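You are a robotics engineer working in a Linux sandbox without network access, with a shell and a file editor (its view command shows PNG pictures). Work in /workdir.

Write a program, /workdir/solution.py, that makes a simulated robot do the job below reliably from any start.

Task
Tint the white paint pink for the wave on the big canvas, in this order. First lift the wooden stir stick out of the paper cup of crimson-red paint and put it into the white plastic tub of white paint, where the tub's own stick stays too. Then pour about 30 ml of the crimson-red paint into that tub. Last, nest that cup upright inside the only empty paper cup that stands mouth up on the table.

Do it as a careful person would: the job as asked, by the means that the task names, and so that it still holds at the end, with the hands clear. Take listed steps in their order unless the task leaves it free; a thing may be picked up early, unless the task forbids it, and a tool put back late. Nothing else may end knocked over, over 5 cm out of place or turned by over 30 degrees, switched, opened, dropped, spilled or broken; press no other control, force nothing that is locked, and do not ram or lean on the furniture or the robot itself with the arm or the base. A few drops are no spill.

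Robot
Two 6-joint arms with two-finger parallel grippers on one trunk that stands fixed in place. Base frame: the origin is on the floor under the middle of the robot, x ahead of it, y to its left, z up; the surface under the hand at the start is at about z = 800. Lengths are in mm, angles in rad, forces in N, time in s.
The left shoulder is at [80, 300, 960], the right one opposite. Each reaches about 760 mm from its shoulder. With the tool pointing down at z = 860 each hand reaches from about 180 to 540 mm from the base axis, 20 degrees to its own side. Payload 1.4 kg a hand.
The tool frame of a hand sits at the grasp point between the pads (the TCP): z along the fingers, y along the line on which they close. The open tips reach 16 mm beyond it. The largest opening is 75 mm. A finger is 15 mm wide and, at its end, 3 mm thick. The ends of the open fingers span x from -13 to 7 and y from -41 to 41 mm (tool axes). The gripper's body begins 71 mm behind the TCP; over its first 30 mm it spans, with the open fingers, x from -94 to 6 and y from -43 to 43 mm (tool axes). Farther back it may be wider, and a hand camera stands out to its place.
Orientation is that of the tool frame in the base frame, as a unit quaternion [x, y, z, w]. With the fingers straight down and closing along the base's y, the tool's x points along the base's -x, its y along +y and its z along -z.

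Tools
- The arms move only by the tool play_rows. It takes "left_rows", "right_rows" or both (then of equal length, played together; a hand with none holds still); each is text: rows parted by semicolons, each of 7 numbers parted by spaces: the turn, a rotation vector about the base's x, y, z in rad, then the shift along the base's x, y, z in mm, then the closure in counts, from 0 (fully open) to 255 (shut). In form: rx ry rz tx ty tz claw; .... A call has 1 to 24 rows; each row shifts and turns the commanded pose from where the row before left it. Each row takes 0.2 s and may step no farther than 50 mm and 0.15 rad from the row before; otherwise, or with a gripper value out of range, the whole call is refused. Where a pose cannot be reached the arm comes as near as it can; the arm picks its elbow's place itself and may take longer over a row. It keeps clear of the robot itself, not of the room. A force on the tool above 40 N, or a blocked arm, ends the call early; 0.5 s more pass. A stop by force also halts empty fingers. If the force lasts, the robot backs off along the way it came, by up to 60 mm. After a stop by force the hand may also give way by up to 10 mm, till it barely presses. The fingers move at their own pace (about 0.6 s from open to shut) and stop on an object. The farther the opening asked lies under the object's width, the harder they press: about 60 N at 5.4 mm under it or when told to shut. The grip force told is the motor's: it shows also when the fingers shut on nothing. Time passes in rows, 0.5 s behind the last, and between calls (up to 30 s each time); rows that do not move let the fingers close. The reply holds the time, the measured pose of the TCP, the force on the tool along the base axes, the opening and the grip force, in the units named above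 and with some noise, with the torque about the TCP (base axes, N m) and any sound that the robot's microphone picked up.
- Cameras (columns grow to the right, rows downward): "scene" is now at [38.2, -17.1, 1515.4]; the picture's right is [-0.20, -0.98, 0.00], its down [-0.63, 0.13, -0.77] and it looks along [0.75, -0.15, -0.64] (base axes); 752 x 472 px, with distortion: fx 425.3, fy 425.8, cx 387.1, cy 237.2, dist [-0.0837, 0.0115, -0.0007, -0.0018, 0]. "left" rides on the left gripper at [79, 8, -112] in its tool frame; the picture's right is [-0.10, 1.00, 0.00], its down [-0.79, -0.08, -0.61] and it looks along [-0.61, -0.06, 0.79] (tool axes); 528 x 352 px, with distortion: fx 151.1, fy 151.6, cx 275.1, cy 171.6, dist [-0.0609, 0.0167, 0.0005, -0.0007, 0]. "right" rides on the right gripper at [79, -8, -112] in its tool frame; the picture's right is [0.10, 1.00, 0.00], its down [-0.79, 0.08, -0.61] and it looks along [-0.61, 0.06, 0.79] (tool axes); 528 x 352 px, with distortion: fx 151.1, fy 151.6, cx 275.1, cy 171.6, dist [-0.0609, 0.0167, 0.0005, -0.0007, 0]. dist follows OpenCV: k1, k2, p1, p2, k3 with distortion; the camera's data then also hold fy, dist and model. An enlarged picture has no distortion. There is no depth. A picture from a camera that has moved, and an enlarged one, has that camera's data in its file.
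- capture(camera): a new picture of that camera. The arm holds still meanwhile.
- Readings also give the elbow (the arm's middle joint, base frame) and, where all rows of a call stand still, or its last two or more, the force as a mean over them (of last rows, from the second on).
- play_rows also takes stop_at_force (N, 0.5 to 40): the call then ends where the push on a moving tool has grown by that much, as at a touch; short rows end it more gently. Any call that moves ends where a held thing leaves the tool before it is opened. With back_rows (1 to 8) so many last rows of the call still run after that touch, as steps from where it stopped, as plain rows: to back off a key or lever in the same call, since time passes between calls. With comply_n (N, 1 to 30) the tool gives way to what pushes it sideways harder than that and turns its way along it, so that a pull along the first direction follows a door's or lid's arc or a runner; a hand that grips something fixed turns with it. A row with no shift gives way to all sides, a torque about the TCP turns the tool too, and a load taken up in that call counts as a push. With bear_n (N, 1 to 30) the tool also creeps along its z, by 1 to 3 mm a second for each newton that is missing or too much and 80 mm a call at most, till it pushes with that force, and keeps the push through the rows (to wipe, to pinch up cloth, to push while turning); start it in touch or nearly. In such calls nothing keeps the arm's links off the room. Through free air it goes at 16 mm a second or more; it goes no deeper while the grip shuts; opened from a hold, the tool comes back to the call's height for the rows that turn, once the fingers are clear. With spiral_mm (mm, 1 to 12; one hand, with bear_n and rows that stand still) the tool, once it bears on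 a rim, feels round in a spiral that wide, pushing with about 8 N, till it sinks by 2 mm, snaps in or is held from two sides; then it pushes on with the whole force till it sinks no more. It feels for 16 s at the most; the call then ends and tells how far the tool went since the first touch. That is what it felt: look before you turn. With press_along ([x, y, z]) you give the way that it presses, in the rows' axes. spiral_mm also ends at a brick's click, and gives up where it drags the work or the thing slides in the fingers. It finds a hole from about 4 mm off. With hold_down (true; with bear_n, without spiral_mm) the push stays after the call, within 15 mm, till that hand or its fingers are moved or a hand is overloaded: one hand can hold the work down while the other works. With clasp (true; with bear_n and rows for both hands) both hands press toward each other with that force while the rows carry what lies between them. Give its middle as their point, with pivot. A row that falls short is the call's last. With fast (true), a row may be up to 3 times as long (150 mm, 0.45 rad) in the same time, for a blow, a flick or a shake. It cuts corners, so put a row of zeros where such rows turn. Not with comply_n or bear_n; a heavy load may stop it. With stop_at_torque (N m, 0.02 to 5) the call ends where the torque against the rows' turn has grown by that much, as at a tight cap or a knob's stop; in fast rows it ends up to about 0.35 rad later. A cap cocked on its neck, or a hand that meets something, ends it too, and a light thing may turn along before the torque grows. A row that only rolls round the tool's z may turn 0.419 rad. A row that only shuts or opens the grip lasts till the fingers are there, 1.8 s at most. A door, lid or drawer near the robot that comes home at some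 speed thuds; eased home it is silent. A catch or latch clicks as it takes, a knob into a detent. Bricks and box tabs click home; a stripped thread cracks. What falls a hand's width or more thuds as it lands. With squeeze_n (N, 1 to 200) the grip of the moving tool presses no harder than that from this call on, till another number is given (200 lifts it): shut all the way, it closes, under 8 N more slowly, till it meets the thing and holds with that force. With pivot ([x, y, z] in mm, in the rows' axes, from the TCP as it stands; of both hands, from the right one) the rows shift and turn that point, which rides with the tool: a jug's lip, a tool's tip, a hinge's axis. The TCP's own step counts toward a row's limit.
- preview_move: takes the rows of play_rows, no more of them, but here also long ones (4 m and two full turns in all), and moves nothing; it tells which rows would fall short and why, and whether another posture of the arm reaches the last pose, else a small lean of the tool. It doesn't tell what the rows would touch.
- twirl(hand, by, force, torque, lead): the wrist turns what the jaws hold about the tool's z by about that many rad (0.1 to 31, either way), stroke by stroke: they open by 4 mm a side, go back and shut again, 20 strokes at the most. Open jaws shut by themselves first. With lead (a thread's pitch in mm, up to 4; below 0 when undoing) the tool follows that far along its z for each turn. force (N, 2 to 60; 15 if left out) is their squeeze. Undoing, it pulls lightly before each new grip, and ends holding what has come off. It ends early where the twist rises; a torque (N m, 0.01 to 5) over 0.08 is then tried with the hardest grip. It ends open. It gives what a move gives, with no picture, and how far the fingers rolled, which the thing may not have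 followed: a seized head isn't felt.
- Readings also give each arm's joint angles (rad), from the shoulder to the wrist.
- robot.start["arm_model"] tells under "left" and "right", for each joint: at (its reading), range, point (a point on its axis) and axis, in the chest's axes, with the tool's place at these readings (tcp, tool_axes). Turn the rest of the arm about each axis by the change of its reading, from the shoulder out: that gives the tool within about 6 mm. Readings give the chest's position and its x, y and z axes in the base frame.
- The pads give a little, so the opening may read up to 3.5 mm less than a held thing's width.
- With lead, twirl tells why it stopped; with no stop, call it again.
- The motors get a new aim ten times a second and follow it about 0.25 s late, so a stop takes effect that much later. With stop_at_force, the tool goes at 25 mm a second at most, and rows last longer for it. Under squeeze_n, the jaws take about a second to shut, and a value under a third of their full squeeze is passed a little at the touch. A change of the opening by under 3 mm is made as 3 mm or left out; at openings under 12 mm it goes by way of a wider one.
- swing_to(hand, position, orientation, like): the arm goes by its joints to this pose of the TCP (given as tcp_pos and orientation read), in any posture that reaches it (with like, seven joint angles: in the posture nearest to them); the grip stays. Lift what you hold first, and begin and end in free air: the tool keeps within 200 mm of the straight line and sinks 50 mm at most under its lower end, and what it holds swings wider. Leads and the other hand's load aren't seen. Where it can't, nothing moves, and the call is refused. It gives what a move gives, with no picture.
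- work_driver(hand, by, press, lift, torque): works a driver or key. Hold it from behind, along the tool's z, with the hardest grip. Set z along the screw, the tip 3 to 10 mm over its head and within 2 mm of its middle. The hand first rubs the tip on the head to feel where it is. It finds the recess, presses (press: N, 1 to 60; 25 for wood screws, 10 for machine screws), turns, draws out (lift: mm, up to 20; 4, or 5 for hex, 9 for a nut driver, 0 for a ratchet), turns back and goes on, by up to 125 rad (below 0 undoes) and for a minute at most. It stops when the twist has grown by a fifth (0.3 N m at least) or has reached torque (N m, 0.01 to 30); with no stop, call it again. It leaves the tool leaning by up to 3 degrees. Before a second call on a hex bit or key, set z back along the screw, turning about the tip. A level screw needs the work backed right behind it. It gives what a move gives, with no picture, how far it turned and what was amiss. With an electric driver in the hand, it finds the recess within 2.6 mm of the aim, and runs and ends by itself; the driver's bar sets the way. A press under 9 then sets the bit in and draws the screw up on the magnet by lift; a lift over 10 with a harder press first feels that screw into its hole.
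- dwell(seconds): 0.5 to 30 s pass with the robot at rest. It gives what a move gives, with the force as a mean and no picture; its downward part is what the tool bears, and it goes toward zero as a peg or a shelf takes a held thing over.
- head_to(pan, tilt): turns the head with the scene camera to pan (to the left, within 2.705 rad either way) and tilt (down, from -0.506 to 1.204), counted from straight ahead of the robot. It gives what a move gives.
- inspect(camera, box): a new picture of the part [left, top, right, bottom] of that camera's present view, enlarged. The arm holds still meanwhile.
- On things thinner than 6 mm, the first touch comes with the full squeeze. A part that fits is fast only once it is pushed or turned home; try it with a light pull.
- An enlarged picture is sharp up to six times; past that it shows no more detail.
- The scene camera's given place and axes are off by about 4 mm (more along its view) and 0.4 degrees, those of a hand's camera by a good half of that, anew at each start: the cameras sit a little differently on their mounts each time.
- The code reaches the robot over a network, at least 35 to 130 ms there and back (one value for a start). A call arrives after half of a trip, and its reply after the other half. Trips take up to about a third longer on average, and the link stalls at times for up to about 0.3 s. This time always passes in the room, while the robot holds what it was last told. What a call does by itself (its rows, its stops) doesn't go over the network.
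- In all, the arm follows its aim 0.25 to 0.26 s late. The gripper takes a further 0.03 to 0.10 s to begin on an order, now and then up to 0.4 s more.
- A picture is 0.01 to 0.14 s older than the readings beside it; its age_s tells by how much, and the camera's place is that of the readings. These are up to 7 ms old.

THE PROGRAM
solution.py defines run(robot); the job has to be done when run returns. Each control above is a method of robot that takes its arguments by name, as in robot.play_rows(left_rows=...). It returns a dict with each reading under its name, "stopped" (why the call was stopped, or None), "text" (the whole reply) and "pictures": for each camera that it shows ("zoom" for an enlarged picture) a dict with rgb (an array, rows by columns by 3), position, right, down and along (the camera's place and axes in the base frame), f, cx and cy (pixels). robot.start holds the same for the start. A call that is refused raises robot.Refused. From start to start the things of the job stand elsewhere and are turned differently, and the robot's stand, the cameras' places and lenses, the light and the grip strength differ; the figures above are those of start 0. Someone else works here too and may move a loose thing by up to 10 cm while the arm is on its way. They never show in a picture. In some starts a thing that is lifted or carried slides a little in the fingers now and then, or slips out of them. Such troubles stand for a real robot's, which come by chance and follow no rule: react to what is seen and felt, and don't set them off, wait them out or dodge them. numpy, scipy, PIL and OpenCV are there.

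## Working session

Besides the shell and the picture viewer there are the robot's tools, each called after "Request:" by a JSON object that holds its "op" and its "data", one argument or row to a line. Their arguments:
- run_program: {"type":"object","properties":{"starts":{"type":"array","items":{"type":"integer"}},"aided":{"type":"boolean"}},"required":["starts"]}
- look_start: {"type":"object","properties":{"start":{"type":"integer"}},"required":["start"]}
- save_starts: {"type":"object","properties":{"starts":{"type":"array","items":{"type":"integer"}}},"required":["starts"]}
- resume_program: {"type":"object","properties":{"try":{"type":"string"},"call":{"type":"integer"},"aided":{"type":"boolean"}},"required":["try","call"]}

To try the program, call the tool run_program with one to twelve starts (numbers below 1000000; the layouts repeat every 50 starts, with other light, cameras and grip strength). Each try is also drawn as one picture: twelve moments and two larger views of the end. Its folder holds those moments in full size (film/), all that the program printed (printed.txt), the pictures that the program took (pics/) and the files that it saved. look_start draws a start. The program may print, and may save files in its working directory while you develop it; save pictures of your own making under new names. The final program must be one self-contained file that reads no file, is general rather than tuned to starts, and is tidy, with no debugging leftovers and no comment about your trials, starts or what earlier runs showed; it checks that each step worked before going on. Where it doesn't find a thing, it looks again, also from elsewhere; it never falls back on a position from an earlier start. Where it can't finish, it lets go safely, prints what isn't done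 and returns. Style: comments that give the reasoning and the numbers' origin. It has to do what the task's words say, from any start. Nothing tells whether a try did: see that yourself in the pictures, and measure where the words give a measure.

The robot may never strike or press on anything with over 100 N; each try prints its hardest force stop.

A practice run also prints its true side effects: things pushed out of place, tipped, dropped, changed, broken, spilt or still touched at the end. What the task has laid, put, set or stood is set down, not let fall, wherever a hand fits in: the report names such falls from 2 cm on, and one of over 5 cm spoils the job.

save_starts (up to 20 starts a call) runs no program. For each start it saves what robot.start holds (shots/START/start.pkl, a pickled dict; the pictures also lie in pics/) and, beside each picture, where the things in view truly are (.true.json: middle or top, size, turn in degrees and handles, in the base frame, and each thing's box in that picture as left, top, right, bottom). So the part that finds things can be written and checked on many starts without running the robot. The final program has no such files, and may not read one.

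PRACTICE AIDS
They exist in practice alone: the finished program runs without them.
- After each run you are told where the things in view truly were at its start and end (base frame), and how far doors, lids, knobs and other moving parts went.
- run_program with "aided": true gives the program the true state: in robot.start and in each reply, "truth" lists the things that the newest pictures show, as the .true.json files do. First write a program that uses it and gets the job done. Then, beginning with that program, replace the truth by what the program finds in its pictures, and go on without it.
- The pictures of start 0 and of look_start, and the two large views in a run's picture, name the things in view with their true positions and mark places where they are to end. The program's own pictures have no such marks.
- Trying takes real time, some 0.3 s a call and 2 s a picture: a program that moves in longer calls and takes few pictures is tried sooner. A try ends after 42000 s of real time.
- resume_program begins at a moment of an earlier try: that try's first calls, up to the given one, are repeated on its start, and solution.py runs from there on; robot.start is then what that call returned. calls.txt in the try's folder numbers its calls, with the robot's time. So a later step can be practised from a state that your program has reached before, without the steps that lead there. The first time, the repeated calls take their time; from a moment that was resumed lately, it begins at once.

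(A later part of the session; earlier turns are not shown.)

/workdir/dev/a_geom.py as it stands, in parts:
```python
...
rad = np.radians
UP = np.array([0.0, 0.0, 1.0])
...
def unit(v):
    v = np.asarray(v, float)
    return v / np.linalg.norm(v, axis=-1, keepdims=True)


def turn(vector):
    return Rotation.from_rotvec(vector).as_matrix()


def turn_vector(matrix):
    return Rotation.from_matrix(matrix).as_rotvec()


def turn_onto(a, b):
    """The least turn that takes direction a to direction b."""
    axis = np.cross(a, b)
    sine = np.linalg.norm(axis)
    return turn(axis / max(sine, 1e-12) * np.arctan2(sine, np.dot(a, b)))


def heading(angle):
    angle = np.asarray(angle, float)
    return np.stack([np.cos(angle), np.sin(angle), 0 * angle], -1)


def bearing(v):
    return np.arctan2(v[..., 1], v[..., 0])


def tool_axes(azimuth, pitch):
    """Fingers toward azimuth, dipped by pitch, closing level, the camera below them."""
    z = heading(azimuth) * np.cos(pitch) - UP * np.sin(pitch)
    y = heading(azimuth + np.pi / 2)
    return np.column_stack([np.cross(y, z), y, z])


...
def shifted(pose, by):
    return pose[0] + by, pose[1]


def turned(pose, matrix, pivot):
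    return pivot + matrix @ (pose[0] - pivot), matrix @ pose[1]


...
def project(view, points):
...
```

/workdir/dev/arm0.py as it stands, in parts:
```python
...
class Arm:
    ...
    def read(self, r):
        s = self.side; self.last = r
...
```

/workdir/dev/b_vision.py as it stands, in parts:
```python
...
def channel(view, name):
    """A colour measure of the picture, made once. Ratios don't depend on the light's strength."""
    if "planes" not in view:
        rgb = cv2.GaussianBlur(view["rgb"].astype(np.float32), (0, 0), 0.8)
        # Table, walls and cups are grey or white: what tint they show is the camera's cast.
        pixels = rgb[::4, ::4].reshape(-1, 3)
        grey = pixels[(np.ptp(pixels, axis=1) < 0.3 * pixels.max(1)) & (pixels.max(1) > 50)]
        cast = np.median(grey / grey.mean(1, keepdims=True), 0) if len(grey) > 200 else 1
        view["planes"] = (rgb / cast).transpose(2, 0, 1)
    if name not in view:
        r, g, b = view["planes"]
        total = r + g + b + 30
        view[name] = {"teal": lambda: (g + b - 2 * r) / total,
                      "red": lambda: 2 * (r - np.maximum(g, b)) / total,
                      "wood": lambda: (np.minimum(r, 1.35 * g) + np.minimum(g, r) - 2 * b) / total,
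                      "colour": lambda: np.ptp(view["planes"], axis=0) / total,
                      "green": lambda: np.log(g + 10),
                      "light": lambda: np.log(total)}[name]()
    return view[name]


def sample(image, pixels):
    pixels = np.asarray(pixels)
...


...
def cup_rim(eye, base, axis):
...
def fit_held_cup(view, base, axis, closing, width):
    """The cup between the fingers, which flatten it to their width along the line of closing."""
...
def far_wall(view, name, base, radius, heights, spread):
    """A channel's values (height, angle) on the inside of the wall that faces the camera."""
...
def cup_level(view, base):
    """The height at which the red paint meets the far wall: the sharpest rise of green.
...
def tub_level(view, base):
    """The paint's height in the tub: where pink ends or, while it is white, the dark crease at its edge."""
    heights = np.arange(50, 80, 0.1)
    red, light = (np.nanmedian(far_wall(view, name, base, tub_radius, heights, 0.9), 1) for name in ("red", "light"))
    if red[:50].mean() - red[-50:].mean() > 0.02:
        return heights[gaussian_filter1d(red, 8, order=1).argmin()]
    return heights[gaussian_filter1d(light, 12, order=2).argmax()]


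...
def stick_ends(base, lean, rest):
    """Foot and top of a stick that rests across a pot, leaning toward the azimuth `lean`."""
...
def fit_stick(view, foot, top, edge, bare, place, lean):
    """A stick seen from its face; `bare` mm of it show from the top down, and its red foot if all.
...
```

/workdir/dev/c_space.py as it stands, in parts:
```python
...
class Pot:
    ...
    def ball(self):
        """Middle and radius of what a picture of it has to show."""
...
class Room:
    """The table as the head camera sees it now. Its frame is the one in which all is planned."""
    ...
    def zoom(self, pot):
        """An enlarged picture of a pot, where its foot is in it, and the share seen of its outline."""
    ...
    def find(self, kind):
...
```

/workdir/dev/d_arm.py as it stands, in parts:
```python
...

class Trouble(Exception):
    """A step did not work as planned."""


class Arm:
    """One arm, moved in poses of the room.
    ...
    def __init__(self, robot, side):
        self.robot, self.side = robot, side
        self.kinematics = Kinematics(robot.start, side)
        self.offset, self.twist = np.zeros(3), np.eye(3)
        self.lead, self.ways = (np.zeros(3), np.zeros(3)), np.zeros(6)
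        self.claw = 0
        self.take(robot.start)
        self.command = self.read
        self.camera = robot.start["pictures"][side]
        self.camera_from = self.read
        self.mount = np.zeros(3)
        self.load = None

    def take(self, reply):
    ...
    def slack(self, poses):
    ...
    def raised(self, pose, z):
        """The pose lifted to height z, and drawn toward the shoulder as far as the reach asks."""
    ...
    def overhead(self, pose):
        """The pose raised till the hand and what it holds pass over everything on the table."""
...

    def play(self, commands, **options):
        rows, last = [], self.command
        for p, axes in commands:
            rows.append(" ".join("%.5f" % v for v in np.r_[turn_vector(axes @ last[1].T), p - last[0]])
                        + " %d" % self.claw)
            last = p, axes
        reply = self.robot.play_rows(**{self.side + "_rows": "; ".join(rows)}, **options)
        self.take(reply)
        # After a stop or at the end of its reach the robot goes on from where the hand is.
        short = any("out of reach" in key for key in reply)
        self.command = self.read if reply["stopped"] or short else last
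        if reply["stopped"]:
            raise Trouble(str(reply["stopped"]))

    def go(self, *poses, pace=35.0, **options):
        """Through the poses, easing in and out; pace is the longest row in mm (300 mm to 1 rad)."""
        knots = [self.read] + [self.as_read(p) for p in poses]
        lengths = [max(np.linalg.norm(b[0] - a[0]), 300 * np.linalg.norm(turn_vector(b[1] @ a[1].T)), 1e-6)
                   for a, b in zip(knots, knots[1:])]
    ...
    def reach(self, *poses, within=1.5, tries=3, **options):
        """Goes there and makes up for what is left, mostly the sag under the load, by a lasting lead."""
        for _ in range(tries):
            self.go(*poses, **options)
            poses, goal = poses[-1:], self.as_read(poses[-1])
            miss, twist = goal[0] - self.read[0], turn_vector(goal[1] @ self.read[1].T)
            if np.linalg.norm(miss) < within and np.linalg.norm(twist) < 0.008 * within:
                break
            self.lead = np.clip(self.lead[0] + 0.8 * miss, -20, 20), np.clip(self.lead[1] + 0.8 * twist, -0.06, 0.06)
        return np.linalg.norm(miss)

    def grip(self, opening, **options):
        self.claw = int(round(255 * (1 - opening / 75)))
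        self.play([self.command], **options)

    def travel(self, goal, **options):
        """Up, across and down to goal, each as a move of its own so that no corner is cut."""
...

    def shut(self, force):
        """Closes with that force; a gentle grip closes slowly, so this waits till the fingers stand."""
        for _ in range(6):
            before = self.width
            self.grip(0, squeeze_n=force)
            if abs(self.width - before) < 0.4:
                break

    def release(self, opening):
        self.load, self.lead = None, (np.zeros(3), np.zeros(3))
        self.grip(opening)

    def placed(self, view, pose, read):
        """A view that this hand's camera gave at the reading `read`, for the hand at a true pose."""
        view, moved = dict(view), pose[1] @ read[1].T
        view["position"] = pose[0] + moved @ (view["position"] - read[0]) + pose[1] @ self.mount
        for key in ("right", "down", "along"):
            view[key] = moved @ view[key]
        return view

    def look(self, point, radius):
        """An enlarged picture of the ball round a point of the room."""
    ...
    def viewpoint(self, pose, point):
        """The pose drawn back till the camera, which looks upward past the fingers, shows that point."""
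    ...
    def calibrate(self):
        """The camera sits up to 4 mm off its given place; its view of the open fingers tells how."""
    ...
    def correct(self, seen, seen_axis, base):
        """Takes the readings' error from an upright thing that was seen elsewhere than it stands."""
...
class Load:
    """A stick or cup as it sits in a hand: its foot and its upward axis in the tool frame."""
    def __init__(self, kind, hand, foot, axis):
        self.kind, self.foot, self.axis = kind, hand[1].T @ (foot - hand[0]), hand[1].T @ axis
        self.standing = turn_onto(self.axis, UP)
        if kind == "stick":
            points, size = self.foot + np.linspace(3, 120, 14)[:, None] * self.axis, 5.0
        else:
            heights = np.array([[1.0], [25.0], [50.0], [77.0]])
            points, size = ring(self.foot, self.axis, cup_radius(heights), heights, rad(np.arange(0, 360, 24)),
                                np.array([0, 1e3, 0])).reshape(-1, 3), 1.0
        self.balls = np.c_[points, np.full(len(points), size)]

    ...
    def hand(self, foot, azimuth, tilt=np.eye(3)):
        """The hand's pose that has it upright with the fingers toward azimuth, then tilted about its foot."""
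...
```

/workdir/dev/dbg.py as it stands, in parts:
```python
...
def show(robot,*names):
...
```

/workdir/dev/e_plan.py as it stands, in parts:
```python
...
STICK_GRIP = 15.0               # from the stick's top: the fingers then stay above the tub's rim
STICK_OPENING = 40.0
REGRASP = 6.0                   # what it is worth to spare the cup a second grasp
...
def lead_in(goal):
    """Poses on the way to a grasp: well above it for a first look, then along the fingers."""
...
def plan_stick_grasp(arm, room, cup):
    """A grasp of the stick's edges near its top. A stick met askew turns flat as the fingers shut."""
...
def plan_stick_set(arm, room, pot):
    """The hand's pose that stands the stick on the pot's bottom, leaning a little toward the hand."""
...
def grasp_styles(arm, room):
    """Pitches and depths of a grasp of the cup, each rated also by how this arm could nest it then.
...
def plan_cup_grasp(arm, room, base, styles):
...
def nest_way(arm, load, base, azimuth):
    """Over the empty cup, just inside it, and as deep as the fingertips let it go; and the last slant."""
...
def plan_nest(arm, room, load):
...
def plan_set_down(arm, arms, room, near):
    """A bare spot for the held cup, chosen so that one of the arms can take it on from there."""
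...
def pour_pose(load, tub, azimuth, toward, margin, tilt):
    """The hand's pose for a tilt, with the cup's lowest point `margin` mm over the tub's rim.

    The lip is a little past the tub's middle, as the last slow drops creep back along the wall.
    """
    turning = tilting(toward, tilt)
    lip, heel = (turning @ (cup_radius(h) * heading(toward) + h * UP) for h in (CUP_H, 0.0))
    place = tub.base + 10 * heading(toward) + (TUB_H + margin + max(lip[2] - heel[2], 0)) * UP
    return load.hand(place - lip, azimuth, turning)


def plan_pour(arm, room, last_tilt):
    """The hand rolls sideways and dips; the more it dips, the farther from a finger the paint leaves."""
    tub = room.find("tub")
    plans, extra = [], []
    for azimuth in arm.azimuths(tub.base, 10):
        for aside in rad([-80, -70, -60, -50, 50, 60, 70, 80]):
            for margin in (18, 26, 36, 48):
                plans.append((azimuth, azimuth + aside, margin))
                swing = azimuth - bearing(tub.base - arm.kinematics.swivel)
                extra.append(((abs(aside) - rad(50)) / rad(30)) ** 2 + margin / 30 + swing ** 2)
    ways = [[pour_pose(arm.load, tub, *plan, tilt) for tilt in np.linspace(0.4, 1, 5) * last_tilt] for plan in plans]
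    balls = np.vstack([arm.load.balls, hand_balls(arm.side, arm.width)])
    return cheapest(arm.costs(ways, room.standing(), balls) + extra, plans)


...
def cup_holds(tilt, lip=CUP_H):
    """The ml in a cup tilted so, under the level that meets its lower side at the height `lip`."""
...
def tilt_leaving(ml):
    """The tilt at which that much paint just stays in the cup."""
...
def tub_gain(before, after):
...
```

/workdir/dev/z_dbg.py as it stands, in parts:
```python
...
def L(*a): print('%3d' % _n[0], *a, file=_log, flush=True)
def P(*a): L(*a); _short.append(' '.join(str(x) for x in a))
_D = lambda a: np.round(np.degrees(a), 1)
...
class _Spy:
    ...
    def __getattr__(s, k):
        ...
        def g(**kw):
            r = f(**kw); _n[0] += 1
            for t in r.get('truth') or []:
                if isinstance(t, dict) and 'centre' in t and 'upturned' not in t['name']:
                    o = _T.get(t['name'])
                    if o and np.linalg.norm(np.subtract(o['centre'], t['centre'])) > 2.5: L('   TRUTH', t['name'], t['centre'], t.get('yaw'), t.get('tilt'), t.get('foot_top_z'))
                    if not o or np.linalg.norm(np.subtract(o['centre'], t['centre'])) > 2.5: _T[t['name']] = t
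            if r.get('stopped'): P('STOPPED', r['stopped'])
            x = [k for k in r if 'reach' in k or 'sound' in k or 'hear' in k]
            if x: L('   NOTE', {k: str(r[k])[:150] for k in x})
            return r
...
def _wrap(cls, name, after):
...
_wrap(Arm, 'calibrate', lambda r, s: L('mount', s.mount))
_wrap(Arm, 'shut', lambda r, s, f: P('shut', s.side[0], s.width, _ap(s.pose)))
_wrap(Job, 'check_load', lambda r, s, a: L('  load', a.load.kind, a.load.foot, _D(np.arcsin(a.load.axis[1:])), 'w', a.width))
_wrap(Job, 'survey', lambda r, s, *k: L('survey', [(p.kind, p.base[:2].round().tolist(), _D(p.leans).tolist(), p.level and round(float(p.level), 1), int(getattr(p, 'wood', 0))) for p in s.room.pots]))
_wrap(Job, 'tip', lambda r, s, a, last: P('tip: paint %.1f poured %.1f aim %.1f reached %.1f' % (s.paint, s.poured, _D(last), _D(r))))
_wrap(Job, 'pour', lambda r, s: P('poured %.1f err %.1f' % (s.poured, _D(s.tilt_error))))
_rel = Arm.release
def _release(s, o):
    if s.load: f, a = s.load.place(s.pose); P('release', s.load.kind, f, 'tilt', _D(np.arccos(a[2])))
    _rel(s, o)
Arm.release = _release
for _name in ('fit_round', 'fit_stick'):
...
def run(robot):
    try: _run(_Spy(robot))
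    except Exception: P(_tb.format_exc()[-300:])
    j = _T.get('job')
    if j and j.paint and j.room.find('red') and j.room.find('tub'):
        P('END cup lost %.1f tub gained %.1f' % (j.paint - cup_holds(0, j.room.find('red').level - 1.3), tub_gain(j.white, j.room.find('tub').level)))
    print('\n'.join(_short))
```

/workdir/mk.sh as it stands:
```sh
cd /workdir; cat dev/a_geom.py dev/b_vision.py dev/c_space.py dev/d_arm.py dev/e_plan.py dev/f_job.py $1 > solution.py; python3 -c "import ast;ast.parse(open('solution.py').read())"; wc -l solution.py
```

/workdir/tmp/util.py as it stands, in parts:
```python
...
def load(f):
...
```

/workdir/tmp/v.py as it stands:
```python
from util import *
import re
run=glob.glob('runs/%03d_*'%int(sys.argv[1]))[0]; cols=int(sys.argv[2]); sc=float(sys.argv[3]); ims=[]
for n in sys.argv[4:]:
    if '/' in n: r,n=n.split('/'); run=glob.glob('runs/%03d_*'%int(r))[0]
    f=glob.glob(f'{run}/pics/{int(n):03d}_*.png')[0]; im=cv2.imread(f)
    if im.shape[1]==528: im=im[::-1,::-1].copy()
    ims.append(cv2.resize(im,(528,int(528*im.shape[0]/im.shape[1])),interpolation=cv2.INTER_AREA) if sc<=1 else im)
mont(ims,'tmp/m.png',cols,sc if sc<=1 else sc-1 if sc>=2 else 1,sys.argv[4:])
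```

View /workdir/tmp/m.png

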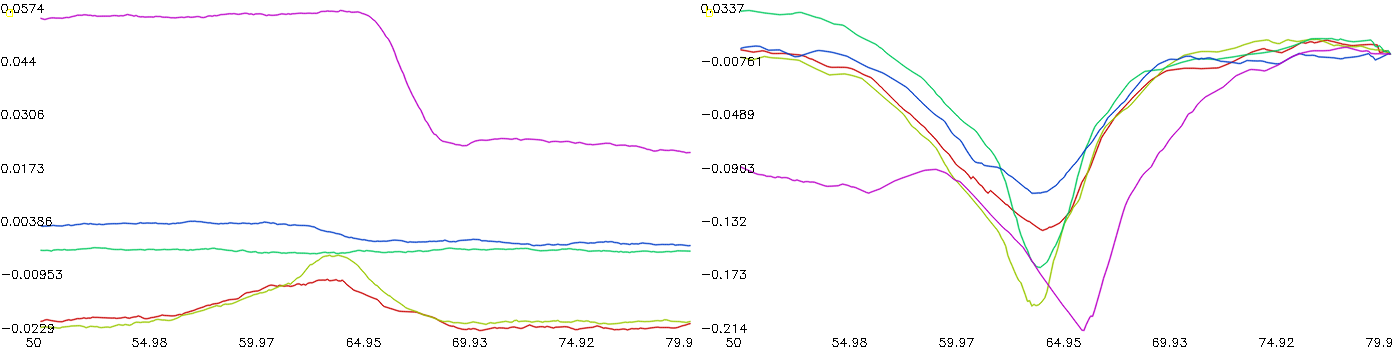

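```bash
cd /workdir; python3 - <<'E'
def sub(p,a,b,n=1):
    s=open(p).read(); assert s.count(a)>=1,(p,a); open(p,'w').write(s.replace(a,b) if n==0 else s.replace(a,b,n))
sub('dev/b_vision.py','''                      "wood": lambda''','''                      "pink": lambda: (r - g) / total,
                      "wood": lambda''')
sub('dev/b_vision.py','''    red, light = (np.nanmedian(far_wall(view, name, base, tub_radius, heights, 0.9), 1) for name in ("red", "light"))
    if red[:50].mean() - red[-50:].mean() > 0.02:
        return heights[gaussian_filter1d(red, 8, order=1).argmin()]''','''    pink, light = (np.nanmedian(far_wall(view, name, base, tub_radius, heights, 0.9), 1) for name in ("pink", "light"))
    if pink[:50].mean() - pink[-50:].mean() > 0.015:
        return heights[gaussian_filter1d(pink, 8, order=1).argmin()]''')

s=open('dev/d_arm.py').read()
a=s.index('    def play('); b=s.index('    def go(')
s=s[:a]+'''    def play(self, commands, **options):
        """Sends poses as rows; a step that is too long for one row (50 mm, 0.15 rad) is split."""
        rows, last = [], self.command
        for p, axes in commands:
            step = np.r_[turn_vector(axes @ last[1].T), p - last[0]]
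            parts = 1 + int(max(np.linalg.norm(step[:3]) / 0.148, np.linalg.norm(step[3:]) / 49.5))
            rows += [" ".join("%.5f" % v for v in step / parts) + " %d" % self.claw] * parts
            last = p, axes
        for first in range(0, len(rows), 24):
            self.take(self.robot.play_rows(**{self.side + "_rows": "; ".join(rows[first:first + 24])}, **options))
            if self.reply["stopped"]:
                self.command = self.read
                raise Trouble(str(self.reply["stopped"]))
        # At the end of its reach, as after a stop, the robot goes on from where the hand is.
        short = any("out of reach" in key for key in self.reply) or np.linalg.norm(turn_vector(last[1] @ self.read[1].T)) > 0.15
        self.command = self.read if short else last

'''+s[b:]
s=s.replace('''            self.lead = np.clip(self.lead[0] + 0.8 * miss, -20, 20), np.clip(self.lead[1] + 0.8 * twist, -0.06, 0.06)
        return np.linalg.norm(miss)
''','''            most = 20 if self.load else 7       # beyond that it is not sag, but something in the way
            self.lead = np.clip(self.lead[0] + 0.8 * miss, -most, most), np.clip(self.lead[1] + 0.8 * twist, -0.05, 0.05)
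''')
s=s.replace('''        self.claw = 0
''','''        self.claw, self.opening = 0, 75
''')
s=s.replace('''    def grip(self, opening, **options):
        self.claw = int(round(255 * (1 - opening / 75)))
        self.play([self.command], **options)
''','''    def open(self, opening):
        self.load, self.lead = None, (np.zeros(3), np.zeros(3))
        self.claw, self.opening = int(round(255 * (1 - opening / 75))), opening
        self.play([self.command])
''')
s=s.replace('''    def shut(self, force):
        """Closes with that force; a gentle grip closes slowly, so this waits till the fingers stand."""
        for _ in range(6):
            before = self.width
            self.grip(0, squeeze_n=force)
            if abs(self.width - before) < 0.4:
                break

    def release(self, opening):
        self.load, self.lead = None, (np.zeros(3), np.zeros(3))
        self.grip(opening)
''','''    def shut(self):
        """A gentle grip closes slowly, so this waits till the fingers stand."""
        self.claw = 255
        for _ in range(6):
            before = self.width
            self.play([self.command], squeeze_n=SQUEEZE)
            if abs(self.width - before) < 0.4:
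                break
''')
s=s.replace('''class Trouble(Exception):''','''SQUEEZE = 7.5       # N; at half of that a tilted cup swings round in the fingers


class Trouble(Exception):''').replace("moving\n\nSQUEEZE","moving\n\nSQUEEZE")
open('dev/d_arm.py','w').write(s)

sub('dev/e_plan.py','''place = tub.base + 10 * heading(toward)''','''place = tub.base + 18 * heading(toward)''')
sub('dev/e_plan.py','''"""The hand rolls sideways and dips; the more it dips, the farther from a finger the paint leaves."""''',
 '''"""The hand rolls sideways. It dips only a little with that, or the cup would swing in the fingers."""''')
sub('dev/e_plan.py','''rad([-80, -70, -60, -50, 50, 60, 70, 80])''','''rad([-88, -80, -72, 72, 80, 88])''')
sub('dev/e_plan.py','''((abs(aside) - rad(50)) / rad(30)) ** 2''','''((abs(aside) - rad(72)) / rad(20)) ** 2''')
E
cat > dev/f_job.py <<'E'


# ---------------------------------------------------------------- the job

WANTED_ML = 30.0
POUR_HEAD = rad(4.5)    # the thick paint stands this much over the lip when it has all but stopped running


class Job:
    """The three steps. Each can be begun anew after a Trouble, whatever the hands hold by then."""

    def __init__(self, robot):
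        self.robot = robot
        self.arms = [Arm(robot, "left"), Arm(robot, "right")]
        self.room, self.head, self.fresh = None, None, False
        self.tub_wood = self.white = self.paint = self.origin = self.tilt = self.nested_at = None
        self.poured, self.head_needed = 0.0, POUR_HEAD

    @property
    def holder(self):
        return next((arm for arm in self.arms if arm.load), None)

    def park(self, arm):
        """Out to the arm's own side, where it hides nothing from the head camera."""
        way = 1 if arm.side == "left" else -1
        place, azimuth = np.array([380.0, 400 * way, TABLE + 240]), rad(10 * way)
        if np.linalg.norm(arm.read[0] - place) > 60:
            axes = arm.load.hand(place, azimuth)[1] if arm.load else tool_axes(azimuth, rad(45))
            arm.travel((place, axes), tries=1)

    def survey(self, *kinds):
        """Finds those things, with the head turned other ways if one of them does not show."""
        if self.holder and self.holder.load.kind == "cup":
            kinds = [kind for kind in kinds if kind != "red"]
        for head in (self.head or (0.0, 0.8), (0.3, 0.7), (-0.3, 0.95), (0.0, 0.6)):
            if self.fresh and all(self.room.find(kind) for kind in kinds):
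                return
            for arm in self.arms:
                self.park(arm)
            if head != self.head:
                self.robot.head_to(pan=head[0], tilt=head[1])
                self.head = head
            self.room, self.fresh = Room(self.robot, self.room and self.room.canvas), True
        for kind in kinds:
            if not self.room.find(kind):
                raise Trouble("the %s pot was not found" % kind)

    def sight(self, arm, pot, within=15):
        """Sets the arm's readings right by its own camera's view of a pot, so many mm off at most."""
        middle, radius = pot.ball()
        view = arm.look(middle, 0.85 * radius + within)
        base, axis, seen = pot.fit(view, pot.base, search=within, lean=within / 600)
        if seen < 0.55 or axis @ UP < 0.98:
            raise Trouble("the %s pot is not where it was" % pot.kind)
        arm.correct(base, axis, pot.base)

    def arrive(self, arm, pose, pot):
        """Goes to a first view of a pot. If someone has moved it, its neighbours are not where planned."""
        self.fresh = False
        pose = arm.overhead(pose)
        arm.travel(arm.viewpoint(pose, pot.base + 15 * UP - pot.radii[0] * heading(bearing(pose[1][:, 2]))), tries=1)
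        _, base, seen = self.room.zoom(pot)
        if seen > 0.7 and np.linalg.norm(base - pot.seen) > 8:
            raise Trouble("the %s pot was moved" % pot.kind)
        self.sight(arm, pot, 45)

    def choose(self, plan):
        """The arm that does best by plan(arm), and its plan."""
        (cost, choice), arm = min(((plan(arm), arm) for arm in self.arms), key=lambda option: option[0][0])
        if cost == np.inf:
            raise Trouble("no arm has a clear way")
        return arm, choice

    def check_load(self, arm):
        """Measures anew how the thing sits in the fingers; it may have slid, or be gone."""
        foot, axis = arm.load.place(arm.pose)
        closing, kind = arm.pose[1][:, 1], arm.load.kind
        if kind == "cup":
            foot, axis, seen = fit_held_cup(arm.look(foot + 40 * axis, 62), foot, axis, closing, arm.width)
        else:
            view, top = arm.look(foot + 70 * axis, 100), foot + STICK_L * axis
            swings = [turn(rad(angle) * closing) @ axis for angle in (0, -10, 10, -20, 20, -30, 30)]
            foot, top, seen = max((fit_stick(view, top - STICK_L * up, top, closing, STICK_L, 8.0, 0.1)
                                   for up in swings), key=lambda fit: fit[2])
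            axis = unit(top - foot)
        if seen < 0.4:
            raise Trouble("the %s does not show in the fingers" % kind)
        arm.load = Load(kind, arm.pose, foot, axis)

    def let_go(self, arm, opening):
        """Opens the fingers and draws them back from whatever stands between them."""
        arm.open(opening)
        if arm.pose[0][2] < OVERHEAD:
            arm.go(shifted(arm.pose, -45 * arm.pose[1][:, 2] + 15 * UP), pace=12)

    def back_off(self):
        """After a Trouble: empty hands draw back, and a cup that is still held comes upright."""
        self.fresh = False
        for arm in self.arms:
            if arm.load:
                arm.shut()
            if not arm.load or arm.width < arm.load.narrowest:
                self.let_go(arm, arm.opening)
            elif arm.load.kind == "cup":
                foot, axis = arm.load.place(arm.pose)
                arm.go(turned(arm.pose, turn_onto(axis, UP), foot), pace=15)

    def attempt(self, step, tries=5):
        """Runs a step till it works; tells whether it did."""
        for again in range(tries):
            try:
                if again:
                    self.back_off()
                step()
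                return True
            except (Trouble, self.robot.Refused) as trouble:
                print("Setback:", trouble)
        return False

    def prepare(self):
        for arm in self.arms:
            self.park(arm)
            arm.calibrate()

    def put_down(self):
        """Frees the hands when the job can't be finished."""
        self.back_off()
        self.survey()
        arm = self.holder
        if arm and arm.load.kind == "cup":
            self.set_cup_down(arm)
        elif arm:
            self.survey("red")
            self.stand_stick(arm, self.room.find("red"))
        for arm in self.arms:
            self.park(arm)

    # ------------------------------------------------------------ the stick

    def take_stick(self):
        cup = self.room.find("red")
        arm, goal = self.choose(lambda arm: plan_stick_grasp(arm, self.room, cup))
        arm.open(STICK_OPENING)
        self.arrive(arm, lead_in(goal)[0], cup)
        goal = plan_stick_grasp(arm, self.room, cup)[1] or goal
        foot, top = stick_ends(cup.base, cup.leans[0], cup.rest)
        for stage in (1, 3):
            arm.reach(*lead_in(goal)[stage - 1:stage + 1], within=3, pace=20)
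            self.sight(arm, cup)
            foot, top, seen = fit_stick(arm.look(top - 25 * unit(top - foot), 48), foot, top,
                                        heading(cup.leans[0] + np.pi / 2), 55, 3.0, 0.03)
            if seen < 0.5:
                raise Trouble("the stick does not show")
            goal = top - STICK_GRIP * unit(top - foot), goal[1]
        arm.reach(goal, within=2.5, pace=10)
        arm.grasp("stick", foot, unit(top - foot))
        # Half way between straight up and along itself, the foot comes out through the cup's middle.
        arm.go(shifted(arm.pose, 100 * unit(UP + unit(top - foot))), pace=12)

    def stand_stick(self, arm, pot):
        self.check_load(arm)
        goal = plan_stick_set(arm, self.room, pot)[1]
        if not goal:
            raise Trouble("no clear way into the %s pot" % pot.kind)
        self.arrive(arm, goal, pot)
        self.check_load(arm)
        goal = plan_stick_set(arm, self.room, pot)[1] or goal
        arm.travel(shifted(goal, (pot.height + 12) * UP), within=3)
        arm.reach(shifted(goal, (pot.height - 35) * UP), within=3, pace=12)
        self.sight(arm, pot)
        arm.reach(goal, tries=1, pace=10)
        self.let_go(arm, 30)

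    def move_stick(self):
        self.survey("red", "tub")
        self.tub_wood = self.tub_wood or self.room.find("tub").wood
        if not self.holder and self.room.find("red").leans:
            self.take_stick()
        if self.holder:
            self.stand_stick(self.holder, self.room.find("tub"))
        self.survey("red", "tub")
        if self.room.find("red").leans or self.room.find("tub").wood < 1.25 * self.tub_wood:
            raise Trouble("the stick is not in the tub")

    # ------------------------------------------------------------ the cup

    def take_cup(self):
        cup = self.room.find("red")
        arm, goal = self.choose(lambda arm: plan_cup_grasp(arm, self.room, cup.base, grasp_styles(arm, self.room)))
        arm.open(75)
        self.arrive(arm, lead_in(goal)[0], cup)
        goal = plan_cup_grasp(arm, self.room, cup.base, grasp_styles(arm, self.room))[1]
        if not goal:
            raise Trouble("the cup is out of this arm's reach")
        arm.go(lead_in(goal)[0])
        for pose in lead_in(goal)[1:]:
            arm.reach(pose, within=2.5, pace=12)
            self.sight(arm, cup)
        arm.grasp("cup", cup.base, UP)
        self.room.pots.remove(cup)
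        self.origin = cup.base
        arm.go(arm.raised(arm.pose, arm.pose[0][2] + 40), pace=8)
        arm.go(arm.overhead(arm.pose), pace=15)

    def set_cup_down(self, arm):
        self.fresh = False
        goal = plan_set_down(arm, self.arms, self.room, self.origin)[1]
        if not goal:
            raise Trouble("no bare spot for the cup")
        arm.travel(shifted(goal, 25 * UP), within=2.5)
        # The joints are soft: told to go 4 mm too deep, the hand only rests the cup on the table.
        arm.go(shifted(goal, -4 * UP), pace=5)
        self.let_go(arm, 75)

    def fetch_cup(self):
        """Ends with the cup in a hand that can nest it; it is set down and taken anew if need be."""
        for _ in range(3):
            if not self.holder:
                self.survey("red", "tub", "empty")
                self.take_cup()
            self.check_load(self.holder)
            if plan_nest(self.holder, self.room, self.holder.load)[0] <= REGRASP + 1:
                return self.holder
            self.set_cup_down(self.holder)
        raise Trouble("the empty cup is out of reach")

    def tip(self, arm, last):
        """Tilts the cup over the tub as far as `last` and back."""
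        tub, self.fresh = self.room.find("tub"), False
        plan = plan_pour(arm, self.room, last)[1]
        if not plan:
            raise Trouble("no clear way to pour")

        def poses(begin, end):
            return [pour_pose(arm.load, tub, *plan, tilt) for tilt in np.linspace(begin, end, 9)[1:]]

        arm.travel(arm.overhead(pour_pose(arm.load, tub, *plan, 0.0)), tries=1)
        self.check_load(arm)
        plan = plan_pour(arm, self.room, last)[1] or plan
        dry = tilt_leaving(self.paint - self.poured) - rad(7)
        # Only the rolled hand's camera shows the tub below it; till then the cup stays higher.
        arm.reach(*(shifted(pose, 18 * UP) for pose in poses(0, dry)), tries=1, pace=20)
        self.sight(arm, tub, 35)
        arm.reach(poses(0, dry)[-1], within=3, pace=10)
        self.sight(arm, tub)
        self.check_load(arm)
        if arm.slack(poses(dry, last)).min() < -3:
            raise Trouble("the cup has slid too far to pour so")
        self.tilt = last
        arm.go(*poses(dry, last), pace=14)
        arm.take(self.robot.dwell(seconds=5))
        self.tilt = np.arccos(arm.load.place(arm.pose)[1] @ UP)
        arm.go(*poses(last, dry), pace=25)
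        arm.take(self.robot.dwell(seconds=1.5))
        arm.go(*poses(dry, 0), pace=20)

    def pour(self):
        """Tilts till the right amount stays behind, then measures the tub's gain and tops it up."""
        self.survey("red", "tub", "empty")
        tub = self.room.find("tub")
        if self.paint is None:
            self.paint, self.white = cup_holds(0, self.room.find("red").level - MENISCUS), tub.level
        level = tub.level
        for _ in range(4):
            if self.tilt:
                self.poured = max(tub_gain(self.white, level), 0)
                self.head_needed = np.clip(self.tilt - tilt_leaving(self.paint - self.poured), 0, 3 * POUR_HEAD)
            if self.poured > WANTED_ML - 5:
                return
            arm = self.fetch_cup()
            self.tip(arm, tilt_leaving(self.paint - WANTED_ML) + self.head_needed)
            # Over the empty cup, where it goes next, the hand no longer hides the tub.
            azimuth = plan_nest(arm, self.room, arm.load)[1]
            arm.travel(arm.overhead(nest_way(arm, arm.load, self.room.find("empty").base, azimuth)[0][0]), tries=1)
            view, base, seen = self.room.zoom(self.room.find("tub"))
            if seen < 0.65:
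                raise Trouble("the tub does not show")
            level = tub_level(view, base)
        raise Trouble("too little paint came out")

    def lower_into(self, arm, empty):
        def way():
            return nest_way(arm, arm.load, empty.base, azimuth)[0]

        azimuth = plan_nest(arm, self.room, arm.load)[1]
        self.arrive(arm, way()[0], empty)
        self.check_load(arm)
        cost, azimuth = plan_nest(arm, self.room, arm.load)
        if cost == np.inf:
            raise Trouble("the empty cup is out of this hold's reach")
        for stage in (0, 1):
            arm.reach(way()[stage], within=2.5, pace=10)
            self.sight(arm, empty)
        self.nested_at = empty.base
        arm.reach(way()[2], within=2.5, tries=2, pace=6)
        self.let_go(arm, 75)

    def nest(self):
        if self.holder or self.nested_at is None or self.survey("red") or self.room.find("empty"):
            if not self.holder or not self.room.find("empty") or self.backed:
                self.survey("red", "empty")
            self.lower_into(self.fetch_cup(), self.room.find("empty"))
        self.survey("red")
        if self.room.find("empty") or np.linalg.norm(self.room.find("red").base - self.nested_at) > 110:
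            raise Trouble("the red cup is not in the empty one")


def run(robot):
    job = Job(robot)
    steps = [(job.move_stick, "the stick is not in the tub"), (job.pour, "the paint is not poured"),
             (job.nest, "the cup is not nested")]
    job.attempt(job.prepare)
    while steps and job.attempt(steps[0][0]):
        steps.pop(0)
    if steps:
        job.attempt(job.put_down, 3)
        print("Not done:", "; ".join(what for _, what in steps))
    else:
        print("Done: about %.0f ml poured." % job.poured)
E
```

```text
(no output)
```

```bash
cd /workdir; python3 - <<'E'
def sub(p,a,b,n=1):
    s=open(p).read(); assert s.count(a)>=1,(p,a); open(p,'w').write(s.replace(a,b) if n==0 else s.replace(a,b,n))
p='dev/f_job.py'
s=open(p).read()
a=s.index('    def nest(self):'); b=s.index('def run(robot)')
s=s[:a]+'''    def is_nested(self):
        """Red paint shows where the empty cup stood, and no empty cup is left."""
        red = self.room.find("red")
        return (red and self.nest_place is not None and not self.room.find("empty")
                and np.linalg.norm(red.base - self.nest_place) < 40)

    def nest(self):
        self.survey("red")
        if not self.is_nested():
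            self.survey("red", "empty")
            arm = self.fetch_cup()
            self.lower_into(arm, self.room.find("empty"))
            self.survey("red")
        if not self.is_nested():
            raise Trouble("the red cup is not in the empty one")


'''+s[b:]
s=s.replace('nested_at','nest_place')
s=s.replace('''        self.fresh = False
        pose = arm.overhead(pose)''','''        pose = arm.overhead(pose)''')
s=s.replace('''        arm.open(opening)
        if arm.pose''','''        self.fresh = False
        arm.open(opening)
        if arm.pose''')
s=s.replace('''    def set_cup_down(self, arm):
        self.fresh = False
''','''    def set_cup_down(self, arm):
''')
s=s.replace('''tub, self.fresh = self.room.find("tub"), False''','''tub = self.room.find("tub")''')
s=s.replace('''        tub = self.room.find("tub")
        if self.paint is None:
            self.paint, self.white = cup_holds(0, self.room.find("red").level - MENISCUS), tub.level
        level = tub.level
''','''        if self.paint is None:
            self.paint, self.white = cup_holds(0, self.room.find("red").level), self.room.find("tub").level
''')
s=s.replace('max(tub_gain(self.white, level), 0)','max(tub_gain(self.white, self.room.find("tub").level), 0)')
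s=s.replace('''            level = tub_level(view, base)''','''            self.room.find("tub").level = tub_level(view, base)''')
s=s.replace('POUR_HEAD = rad(4.5)','POUR_HEAD = rad(6.0)')
s=s.replace("tilt_leaving(self.paint - self.poured) - rad(7)","tilt_leaving(self.paint - self.poured) - rad(5)")
open(p,'w').write(s)
sub('dev/d_arm.py','''    def placed(self, view''','''    def grasp(self, kind, foot, axis):
        self.shut()
        load = Load(kind, self.pose, foot, axis)
        if not load.narrowest < self.width < 71:
            raise Trouble("the fingers missed the " + kind)
        self.load = load

    def placed(self, view''')
sub('dev/d_arm.py','''        self.standing = turn_onto(self.axis, UP)
''','''        self.standing = turn_onto(self.axis, UP)
        self.narrowest = 5 if kind == "stick" else 45       # fingers that are closer hold nothing
''')
p='dev/z_dbg.py'
sub(p,"lambda r, s, f: P('shut'","lambda r, s: P('shut'")
sub(p,"_wrap(Job, 'tip', lambda r, s, a, last: P('tip: paint %.1f poured %.1f aim %.1f reached %.1f' % (s.paint, s.poured, _D(last), _D(r))))",
 "_wrap(Job, 'tip', lambda r, s, a, last: P('tip: paint %.1f poured %.1f aim %.1f reached %.1f true %s' % (s.paint, s.poured, _D(last), _D(s.tilt), _T.get('tilt'))))")
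sub(p,"_D(s.tilt_error)","_D(s.head_needed)")
sub(p,"_rel = Arm.release","_rel = Arm.open"); sub(p,"Arm.release = _release","Arm.open = _release")
sub(p,"    _rel(s, o)\n","    if s.load and _T.get('cup') and s.load.kind == 'cup': P('  true', _T['cup']['centre'], _T['cup']['tilt'], _T['cup']['foot_top_z'])\n    _rel(s, o)\n")
sub(p,"                    o = _T.get(t['name'])\n","""                    o = _T.get(t['name'])
                    if t['name'] == 'magenta paint cup':
                        _T['cup'] = t
                        if k == 'dwell' and kw['seconds'] > 2: _T['tilt'] = t['tilt']
""")
sub(p,"x = [k for k in r if 'reach' in k or 'sound' in k or 'hear' in k]","x = [q for q in r if q not in s.start and 'joints allow' not in q and q != 'truth' and 'mean' not in q]")
sub(p,"except Exception: P(_tb.format_exc()[-300:])","except Exception: L(_tb.format_exc()); P(_tb.format_exc()[-300:])")
sub(p,"j.room.find('red').level - 1.3","j.room.find('red').level - _T.get('lift', 0)")
s=open(p).read()
s=s.replace("    if j and j.paint and","""    if j and j.paint and j.room.find('red'):
        v, b, _ = j.room.zoom(j.room.find('red'))
        hs = np.arange(-3, 30, 0.25)
        def ridge(h):
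            pts, ac = cup_rim(v['position'], b + h * UP, UP)[:2]
            pts, ac = pts[20:41], ac[20:41]
            g = lambda d: sample(channel(v, 'light'), project(v, pts + d * UP))
            return np.nanmedian(g(0) - g(3.0))
        sc = [ridge(h) for h in hs]
        _T['lift'] = 8 if j.is_nested() else 0
        j.room.find('red').level = cup_level(v, b + _T['lift'] * UP) + _T['lift']
        L('rim lift', hs[np.argmax(sc)])
    if j and j.paint and""")
open(p,'w').write(s)
E
sh mk.sh dev/z_dbg.py
```

```text
1497 solution.py
```

Request:
{"op": "run_program", "data": {
  "starts": [8,1],
  "aided": true
}}

```text
start 8: the program ran to its end; ended at 237 s after 269 calls; force stops 0; side effects: none; picture: runs/015_start8/film.png
truly, at the start (base frame, mm): magenta stir stick middle [575.0, -62.0, 867.0], turned 148.0 degrees; white paint tub middle [410.0, -135.0, 854.0], turned 90.0 degrees; magenta paint cup middle [593.0, -73.0, 839.0], turned 90.0 degrees; empty paper cup middle [684.0, 125.0, 839.0], turned -144.0 degrees; white stir stick middle [407.0, -126.0, 861.0], turned 109.0 degrees; upturned paper cup middle [554.0, -178.0, 839.0], turned -50.0 degrees; airbrush middle [422.0, 42.0, 808.0], turned 179.0 degrees; airbrush trigger middle [412.0, 15.0, 811.0], slid to -0.0 (shut 0.0, open 3.0); large wet canvas middle [750.0, -450.0, 893.0], turned 90.0 degrees; blue stir stick middle [658.0, -18.0, 867.0], turned -173.0 degrees; blue paint cup middle [679.0, -16.0, 839.0], turned 90.0 degrees; upturned paper cup middle [554.0, -722.0, 839.0], turned -50.0 degrees
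truly, at the end (base frame, mm): magenta stir stick middle [396.0, -131.0, 863.0], turned 111.0 degrees; white paint tub middle [410.0, -135.0, 854.0], turned 90.0 degrees; magenta paint cup middle [685.0, 124.0, 868.0], turned 90.0 degrees; empty paper cup middle [685.0, 124.0, 839.0], turned -143.0 degrees; white stir stick middle [410.0, -125.0, 861.0], turned 111.0 degrees; upturned paper cup middle [554.0, -178.0, 839.0], turned -50.0 degrees; large wet canvas middle [750.0, -450.0, 893.0], turned 90.0 degrees; upturned paper cup middle [554.0, -722.0, 839.0], turned -50.0 degrees; airbrush middle [422.0, 42.0, 808.0], turned 179.0 degrees
truly, parts that move: airbrush trigger slides from 0 (shut) to 3 (open) mm: -0 at the start, -0 to -0 on the way, -0 at the end
Setback: the red pot was not found
Setback: the red pot was not found
Setback: the red pot was not found
Setback: the red pot was not found
Setback: the red pot was not found
Not done: the cup is not nested
shut l 14.7 [543.9 -40.1 915.7] az-28 p25
release stick [ 390.6 -153.   809.1] tilt 20.4
shut l 57.3 [585.3 -67.9 868.3] az-11 p28
tip: paint 95.2 poured 0.0 aim 61.1 reached 60.9 true 59
tip: paint 95.2 poured 19.9 aim 63.7 reached 63.2 true 63
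poured 32.3 err 7.4
release cup [680.8 129.3 833. ] tilt 3.0
  true [687.0, 124.0, 872.0] 2 [831.0, 912.0]
TROUBLE the red pot was not found
TROUBLE the red pot was not found
TROUBLE the red pot was not found
TROUBLE the red pot was not found
TROUBLE the red pot was not found

start 1: the program ran to its end; ended at 196 s after 236 calls; force stops 0; side effects: none; picture: runs/015_start1/film.png
truly, at the start (base frame, mm): magenta stir stick middle [675.0, -62.0, 867.0], turned 148.0 degrees; white paint tub middle [510.0, -135.0, 854.0], turned 90.0 degrees; magenta paint cup middle [693.0, -73.0, 839.0], turned 90.0 degrees; empty paper cup middle [753.0, 132.0, 839.0], turned -169.0 degrees; white stir stick middle [507.0, -126.0, 861.0], turned 109.0 degrees; upturned paper cup middle [654.0, -178.0, 839.0], turned -50.0 degrees; airbrush middle [522.0, 42.0, 808.0], turned 179.0 degrees; airbrush trigger middle [512.0, 15.0, 811.0], slid to -0.0 (shut 0.0, open 3.0)
truly, at the end (base frame, mm): magenta stir stick middle [496.0, -131.0, 863.0], turned 111.0 degrees; white paint tub middle [510.0, -135.0, 854.0], turned 90.0 degrees; magenta paint cup middle [755.0, 134.0, 868.0], turned 108.0 degrees; empty paper cup middle [755.0, 134.0, 839.0], turned -170.0 degrees; white stir stick middle [510.0, -125.0, 861.0], turned 111.0 degrees; upturned paper cup middle [654.0, -178.0, 839.0], turned -50.0 degrees
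truly, parts that move: airbrush trigger slides from 0 (shut) to 3 (open) mm: -0 at the start, -0 to -0 on the way, -0 at the end
Setback: the red pot was not found
Setback: the red pot was not found
Setback: the red pot was not found
Setback: the red pot was not found
Setback: the red pot was not found
Not done: the cup is not nested
shut l 14.6 [643.6 -46.7 912.9] az-34 p25
release stick [ 490.2 -156.   807. ] tilt 20.2
shut l 59.3 [686.4 -71.4 866.4] az-12 p22
tip: paint 83.2 poured 0.0 aim 64.5 reached 63.8 true 65
poured 28.4 err 5.7
release cup [749.7 129.5 826.1] tilt 0.2
  true [756.0, 134.0, 867.0] 1 [827.0, 907.0]
TROUBLE the red pot was not found
TROUBLE the red pot was not found
TROUBLE the red pot was not found
TROUBLE the red pot was not found
TROUBLE the red pot was not found
```

```bash
cd /workdir; grep -n "poured 28" -A22 runs/015_start1/log.txt | cut -c1-220; ls runs/015_start1/pics | grep png | tr '\n' ' ' | cut -c1-1000
```

```text
111: 88 poured 28.4 err 5.7
112- 88 survey [('other', [777.0, -19.0], [184.0], 24.7, 0), ('empty', [750.0, 130.0], [], 24.2, 0), ('other', [904.0, -40.0], [166.0], 41.3, 0), ('tub', [506.0, -138.0], [134.0], 67.4, 497)]
113- 88 survey [('other', [777.0, -19.0], [184.0], 24.7, 0), ('empty', [750.0, 130.0], [], 24.2, 0), ('other', [904.0, -40.0], [166.0], 41.3, 0), ('tub', [506.0, -138.0], [134.0], 67.4, 497)]
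114- 89    TRUTH magenta paint cup [735.0, 129.0, 972.0] 109.0 2 [931.0, 1012.0]
115- 89    TRUTH white stir stick [510.0, -126.0, 861.0] 111.0 49 [803.0, 919.0]
116- 89    NOTE {'2.45 times; it has an f, cx and cy of its own': ''}
117- 89   load cup [58.1 -0.7 28.6] [  1.  -22.1] w 59.3
118- 90    TRUTH magenta paint cup [625.0, 111.0, 1011.0] 109.0 3 [970.0, 1053.0]
119- 90 reach l [ 596.8  119.2 1007.3] az6 p20 miss [ 3.8 -1.2  5.5] tw [-0.7 -0.7  0.3] lead [-2.6  0.4  3.8] slack 106
120- 91    NOTE {'7.70 times; it has an f, cx and cy of its own': ''}
121- 91    weak fit_round 0.52
122- 92    TRUTH magenta paint cup [621.0, 113.0, 1001.0] 109.0 2 [960.0, 1041.0]
123- 92    NOTE {'2.84 times; it has an f, cx and cy of its own': ''}
124- 92   sight [ -6.7   8.4 -13.3] ax [-0.9  0.4] off [ 6.7 -2.5 -4.4] twist [1.7 2.  0. ] tcp-base [-139.3  -22.1  228.2]
125- 93    TRUTH magenta paint cup [618.0, 115.0, 993.0] 109.0 2 [953.0, 1034.0]
126- 93    NOTE {'2.51 times; it has an f, cx and cy of its own': ''}
127- 93   load cup [60.7  0.2 28.6] [  0.3 -21. ] w 59.3
128- 94    TRUTH magenta stir stick [496.0, -131.0, 863.0] 111.0 51 [804.0, 922.0]
129- 94    TRUTH magenta paint cup [744.0, 132.0, 918.0] 108.0 1 [877.0, 958.0]
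130- 95 reach l [745.4 129.1 958.9] az6 p21 miss [-1.  -0.1 -1.9] tw [-0.1  0.3  0. ] lead [-0.2  0.9  5. ] slack 23
131- 96    NOTE {'2.03 times; it has an f, cx and cy of its own': ''}
132- 96   sight [11.5 -1.1 13.9] ax [-1.5 -0. ] off [ -1.1  -1.4 -17.8] twist [ 1.7  3.5 -0. ] tcp-base [-13.7   0.1 143.6]
133- 97    TRUTH magenta paint cup [755.0, 133.0, 903.0] 108.0 1 [863.0, 943.0]
000_left.png 000_right.png 000_scene.png 003_zoom.png 007_zoom.png 009_scene.png 010_zoom.png 011_zoom.png 012_zoom.png 013_zoom.png 014_zoom.png 018_zoom.png 019_zoom.png 021_zoom.png 022_zoom.png 024_zoom.png 025_zoom.png 032_zoom.png 036_zoom.png 037_zoom.png 038_zoom.png 044_zoom.png 050_scene.png 051_zoom.png 052_zoom.png 053_zoom.png 054_zoom.png 055_zoom.png 059_zoom.png 060_zoom.png 066_zoom.png 069_zoom.png 072_zoom.png 076_zoom.png 084_zoom.png 087_zoom.png 090_zoom.png 092_zoom.png 093_zoom.png 105_zoom.png 106_zoom.png 108_zoom.png 109_zoom.png 110_zoom.png 114_zoom.png 116_zoom.png 125_scene.png 126_zoom.png 127_zoom.png 128_zoom.png 129_zoom.png 131_scene.png 132_zoom.png 133_zoom.png 134_zoom.png 135_zoom.png 137_scene.png 138_zoom.png 139_zoom.png 140_zoom.png 141_zoom.png 143_scene.png 144_zoom.png 145_zoom.png 146_zoom.png 147_zoom.png 148_zoom.png 151_scene.png 152_zoom.png 153_zoom.png 154_zoom.png 155_zoom.png 157_scene.png 158_zoom.png 159_zoom.png 160_zoom.png 16
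```

View /workdir/runs/015_start1/film.png

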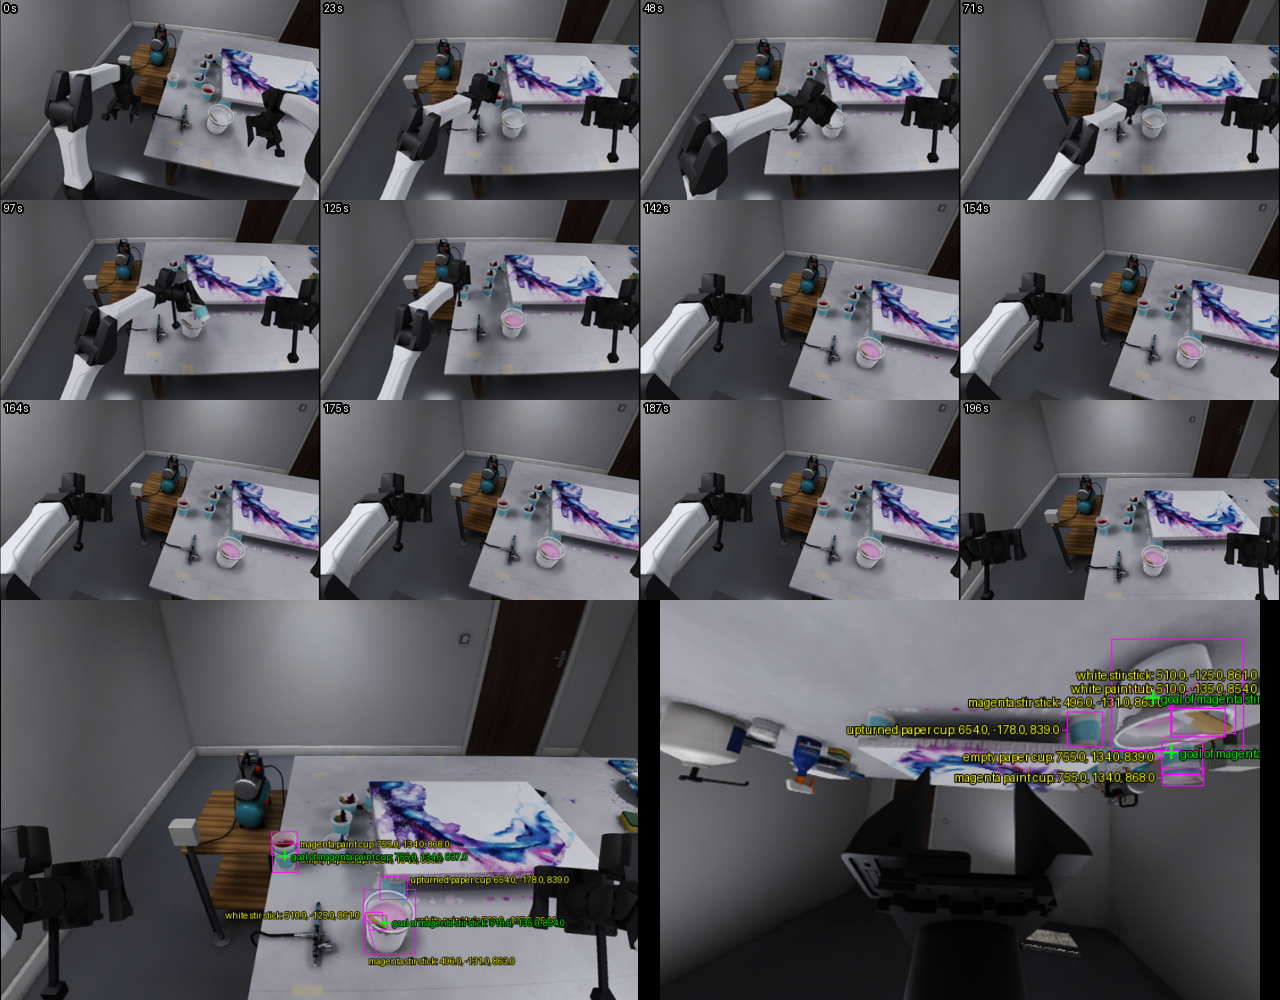

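```bash
cd /workdir; sed -n 134,150p runs/015_start1/log.txt | grep -v NOTE | cut -c1-200; python3 tmp/v.py 15 3 1 109 114 116 126 127 128
```

```text
 97 reach l [745.4 129.1 928.9] az6 p21 miss [0.3 1.6 0.7] tw [ 0.3  0.1 -0.1] lead [-0.2  0.9  5. ] slack 23
 98   sight [ 0.1 -0.1  0.4] ax [ 0.1 -0.1] off [ -1.4  -1.1 -18.3] twist [ 1.7  3.4 -0. ] tcp-base [ -4.9   0.8 129.2]
 99    TRUTH magenta paint cup [755.0, 134.0, 869.0] 108.0 1 [829.0, 908.0]
100 reach l [745.4 129.1 892.8] az6 p21 miss [-0.8 -0.6  0.2] tw [ 0.  -0.2 -0.2] lead [ 0.1 -0.7  3.8] slack 30
100 release cup [749.7 129.5 826.1] tilt 0.2
100   true [756.0, 134.0, 867.0] 1 [827.0, 907.0]
102    TRUTH empty paper cup [755.0, 134.0, 839.0] -170.0 0 [800.0, 878.0]
104 reach l [ 380.  400. 1040.] az10 p45 miss [ 1.3 -1.3  0.1] tw [-0.1  0.2 -0.2] lead [-1.   1.1 -0.1] slack 173
109    weak fit_round 0.77Traceback (most recent call last):
  File "/workdir/tmp/v.py", line 6, in <module>
    f=glob.glob(f'{run}/pics/{int(n):03d}_*.png')[0]; im=cv2.imread(f)
      ~~~~~~~~~~~~~~~~~~~~~~~~~~~~~~~~~~~~~~~~~~~^^^
IndexError: list index out of range
```

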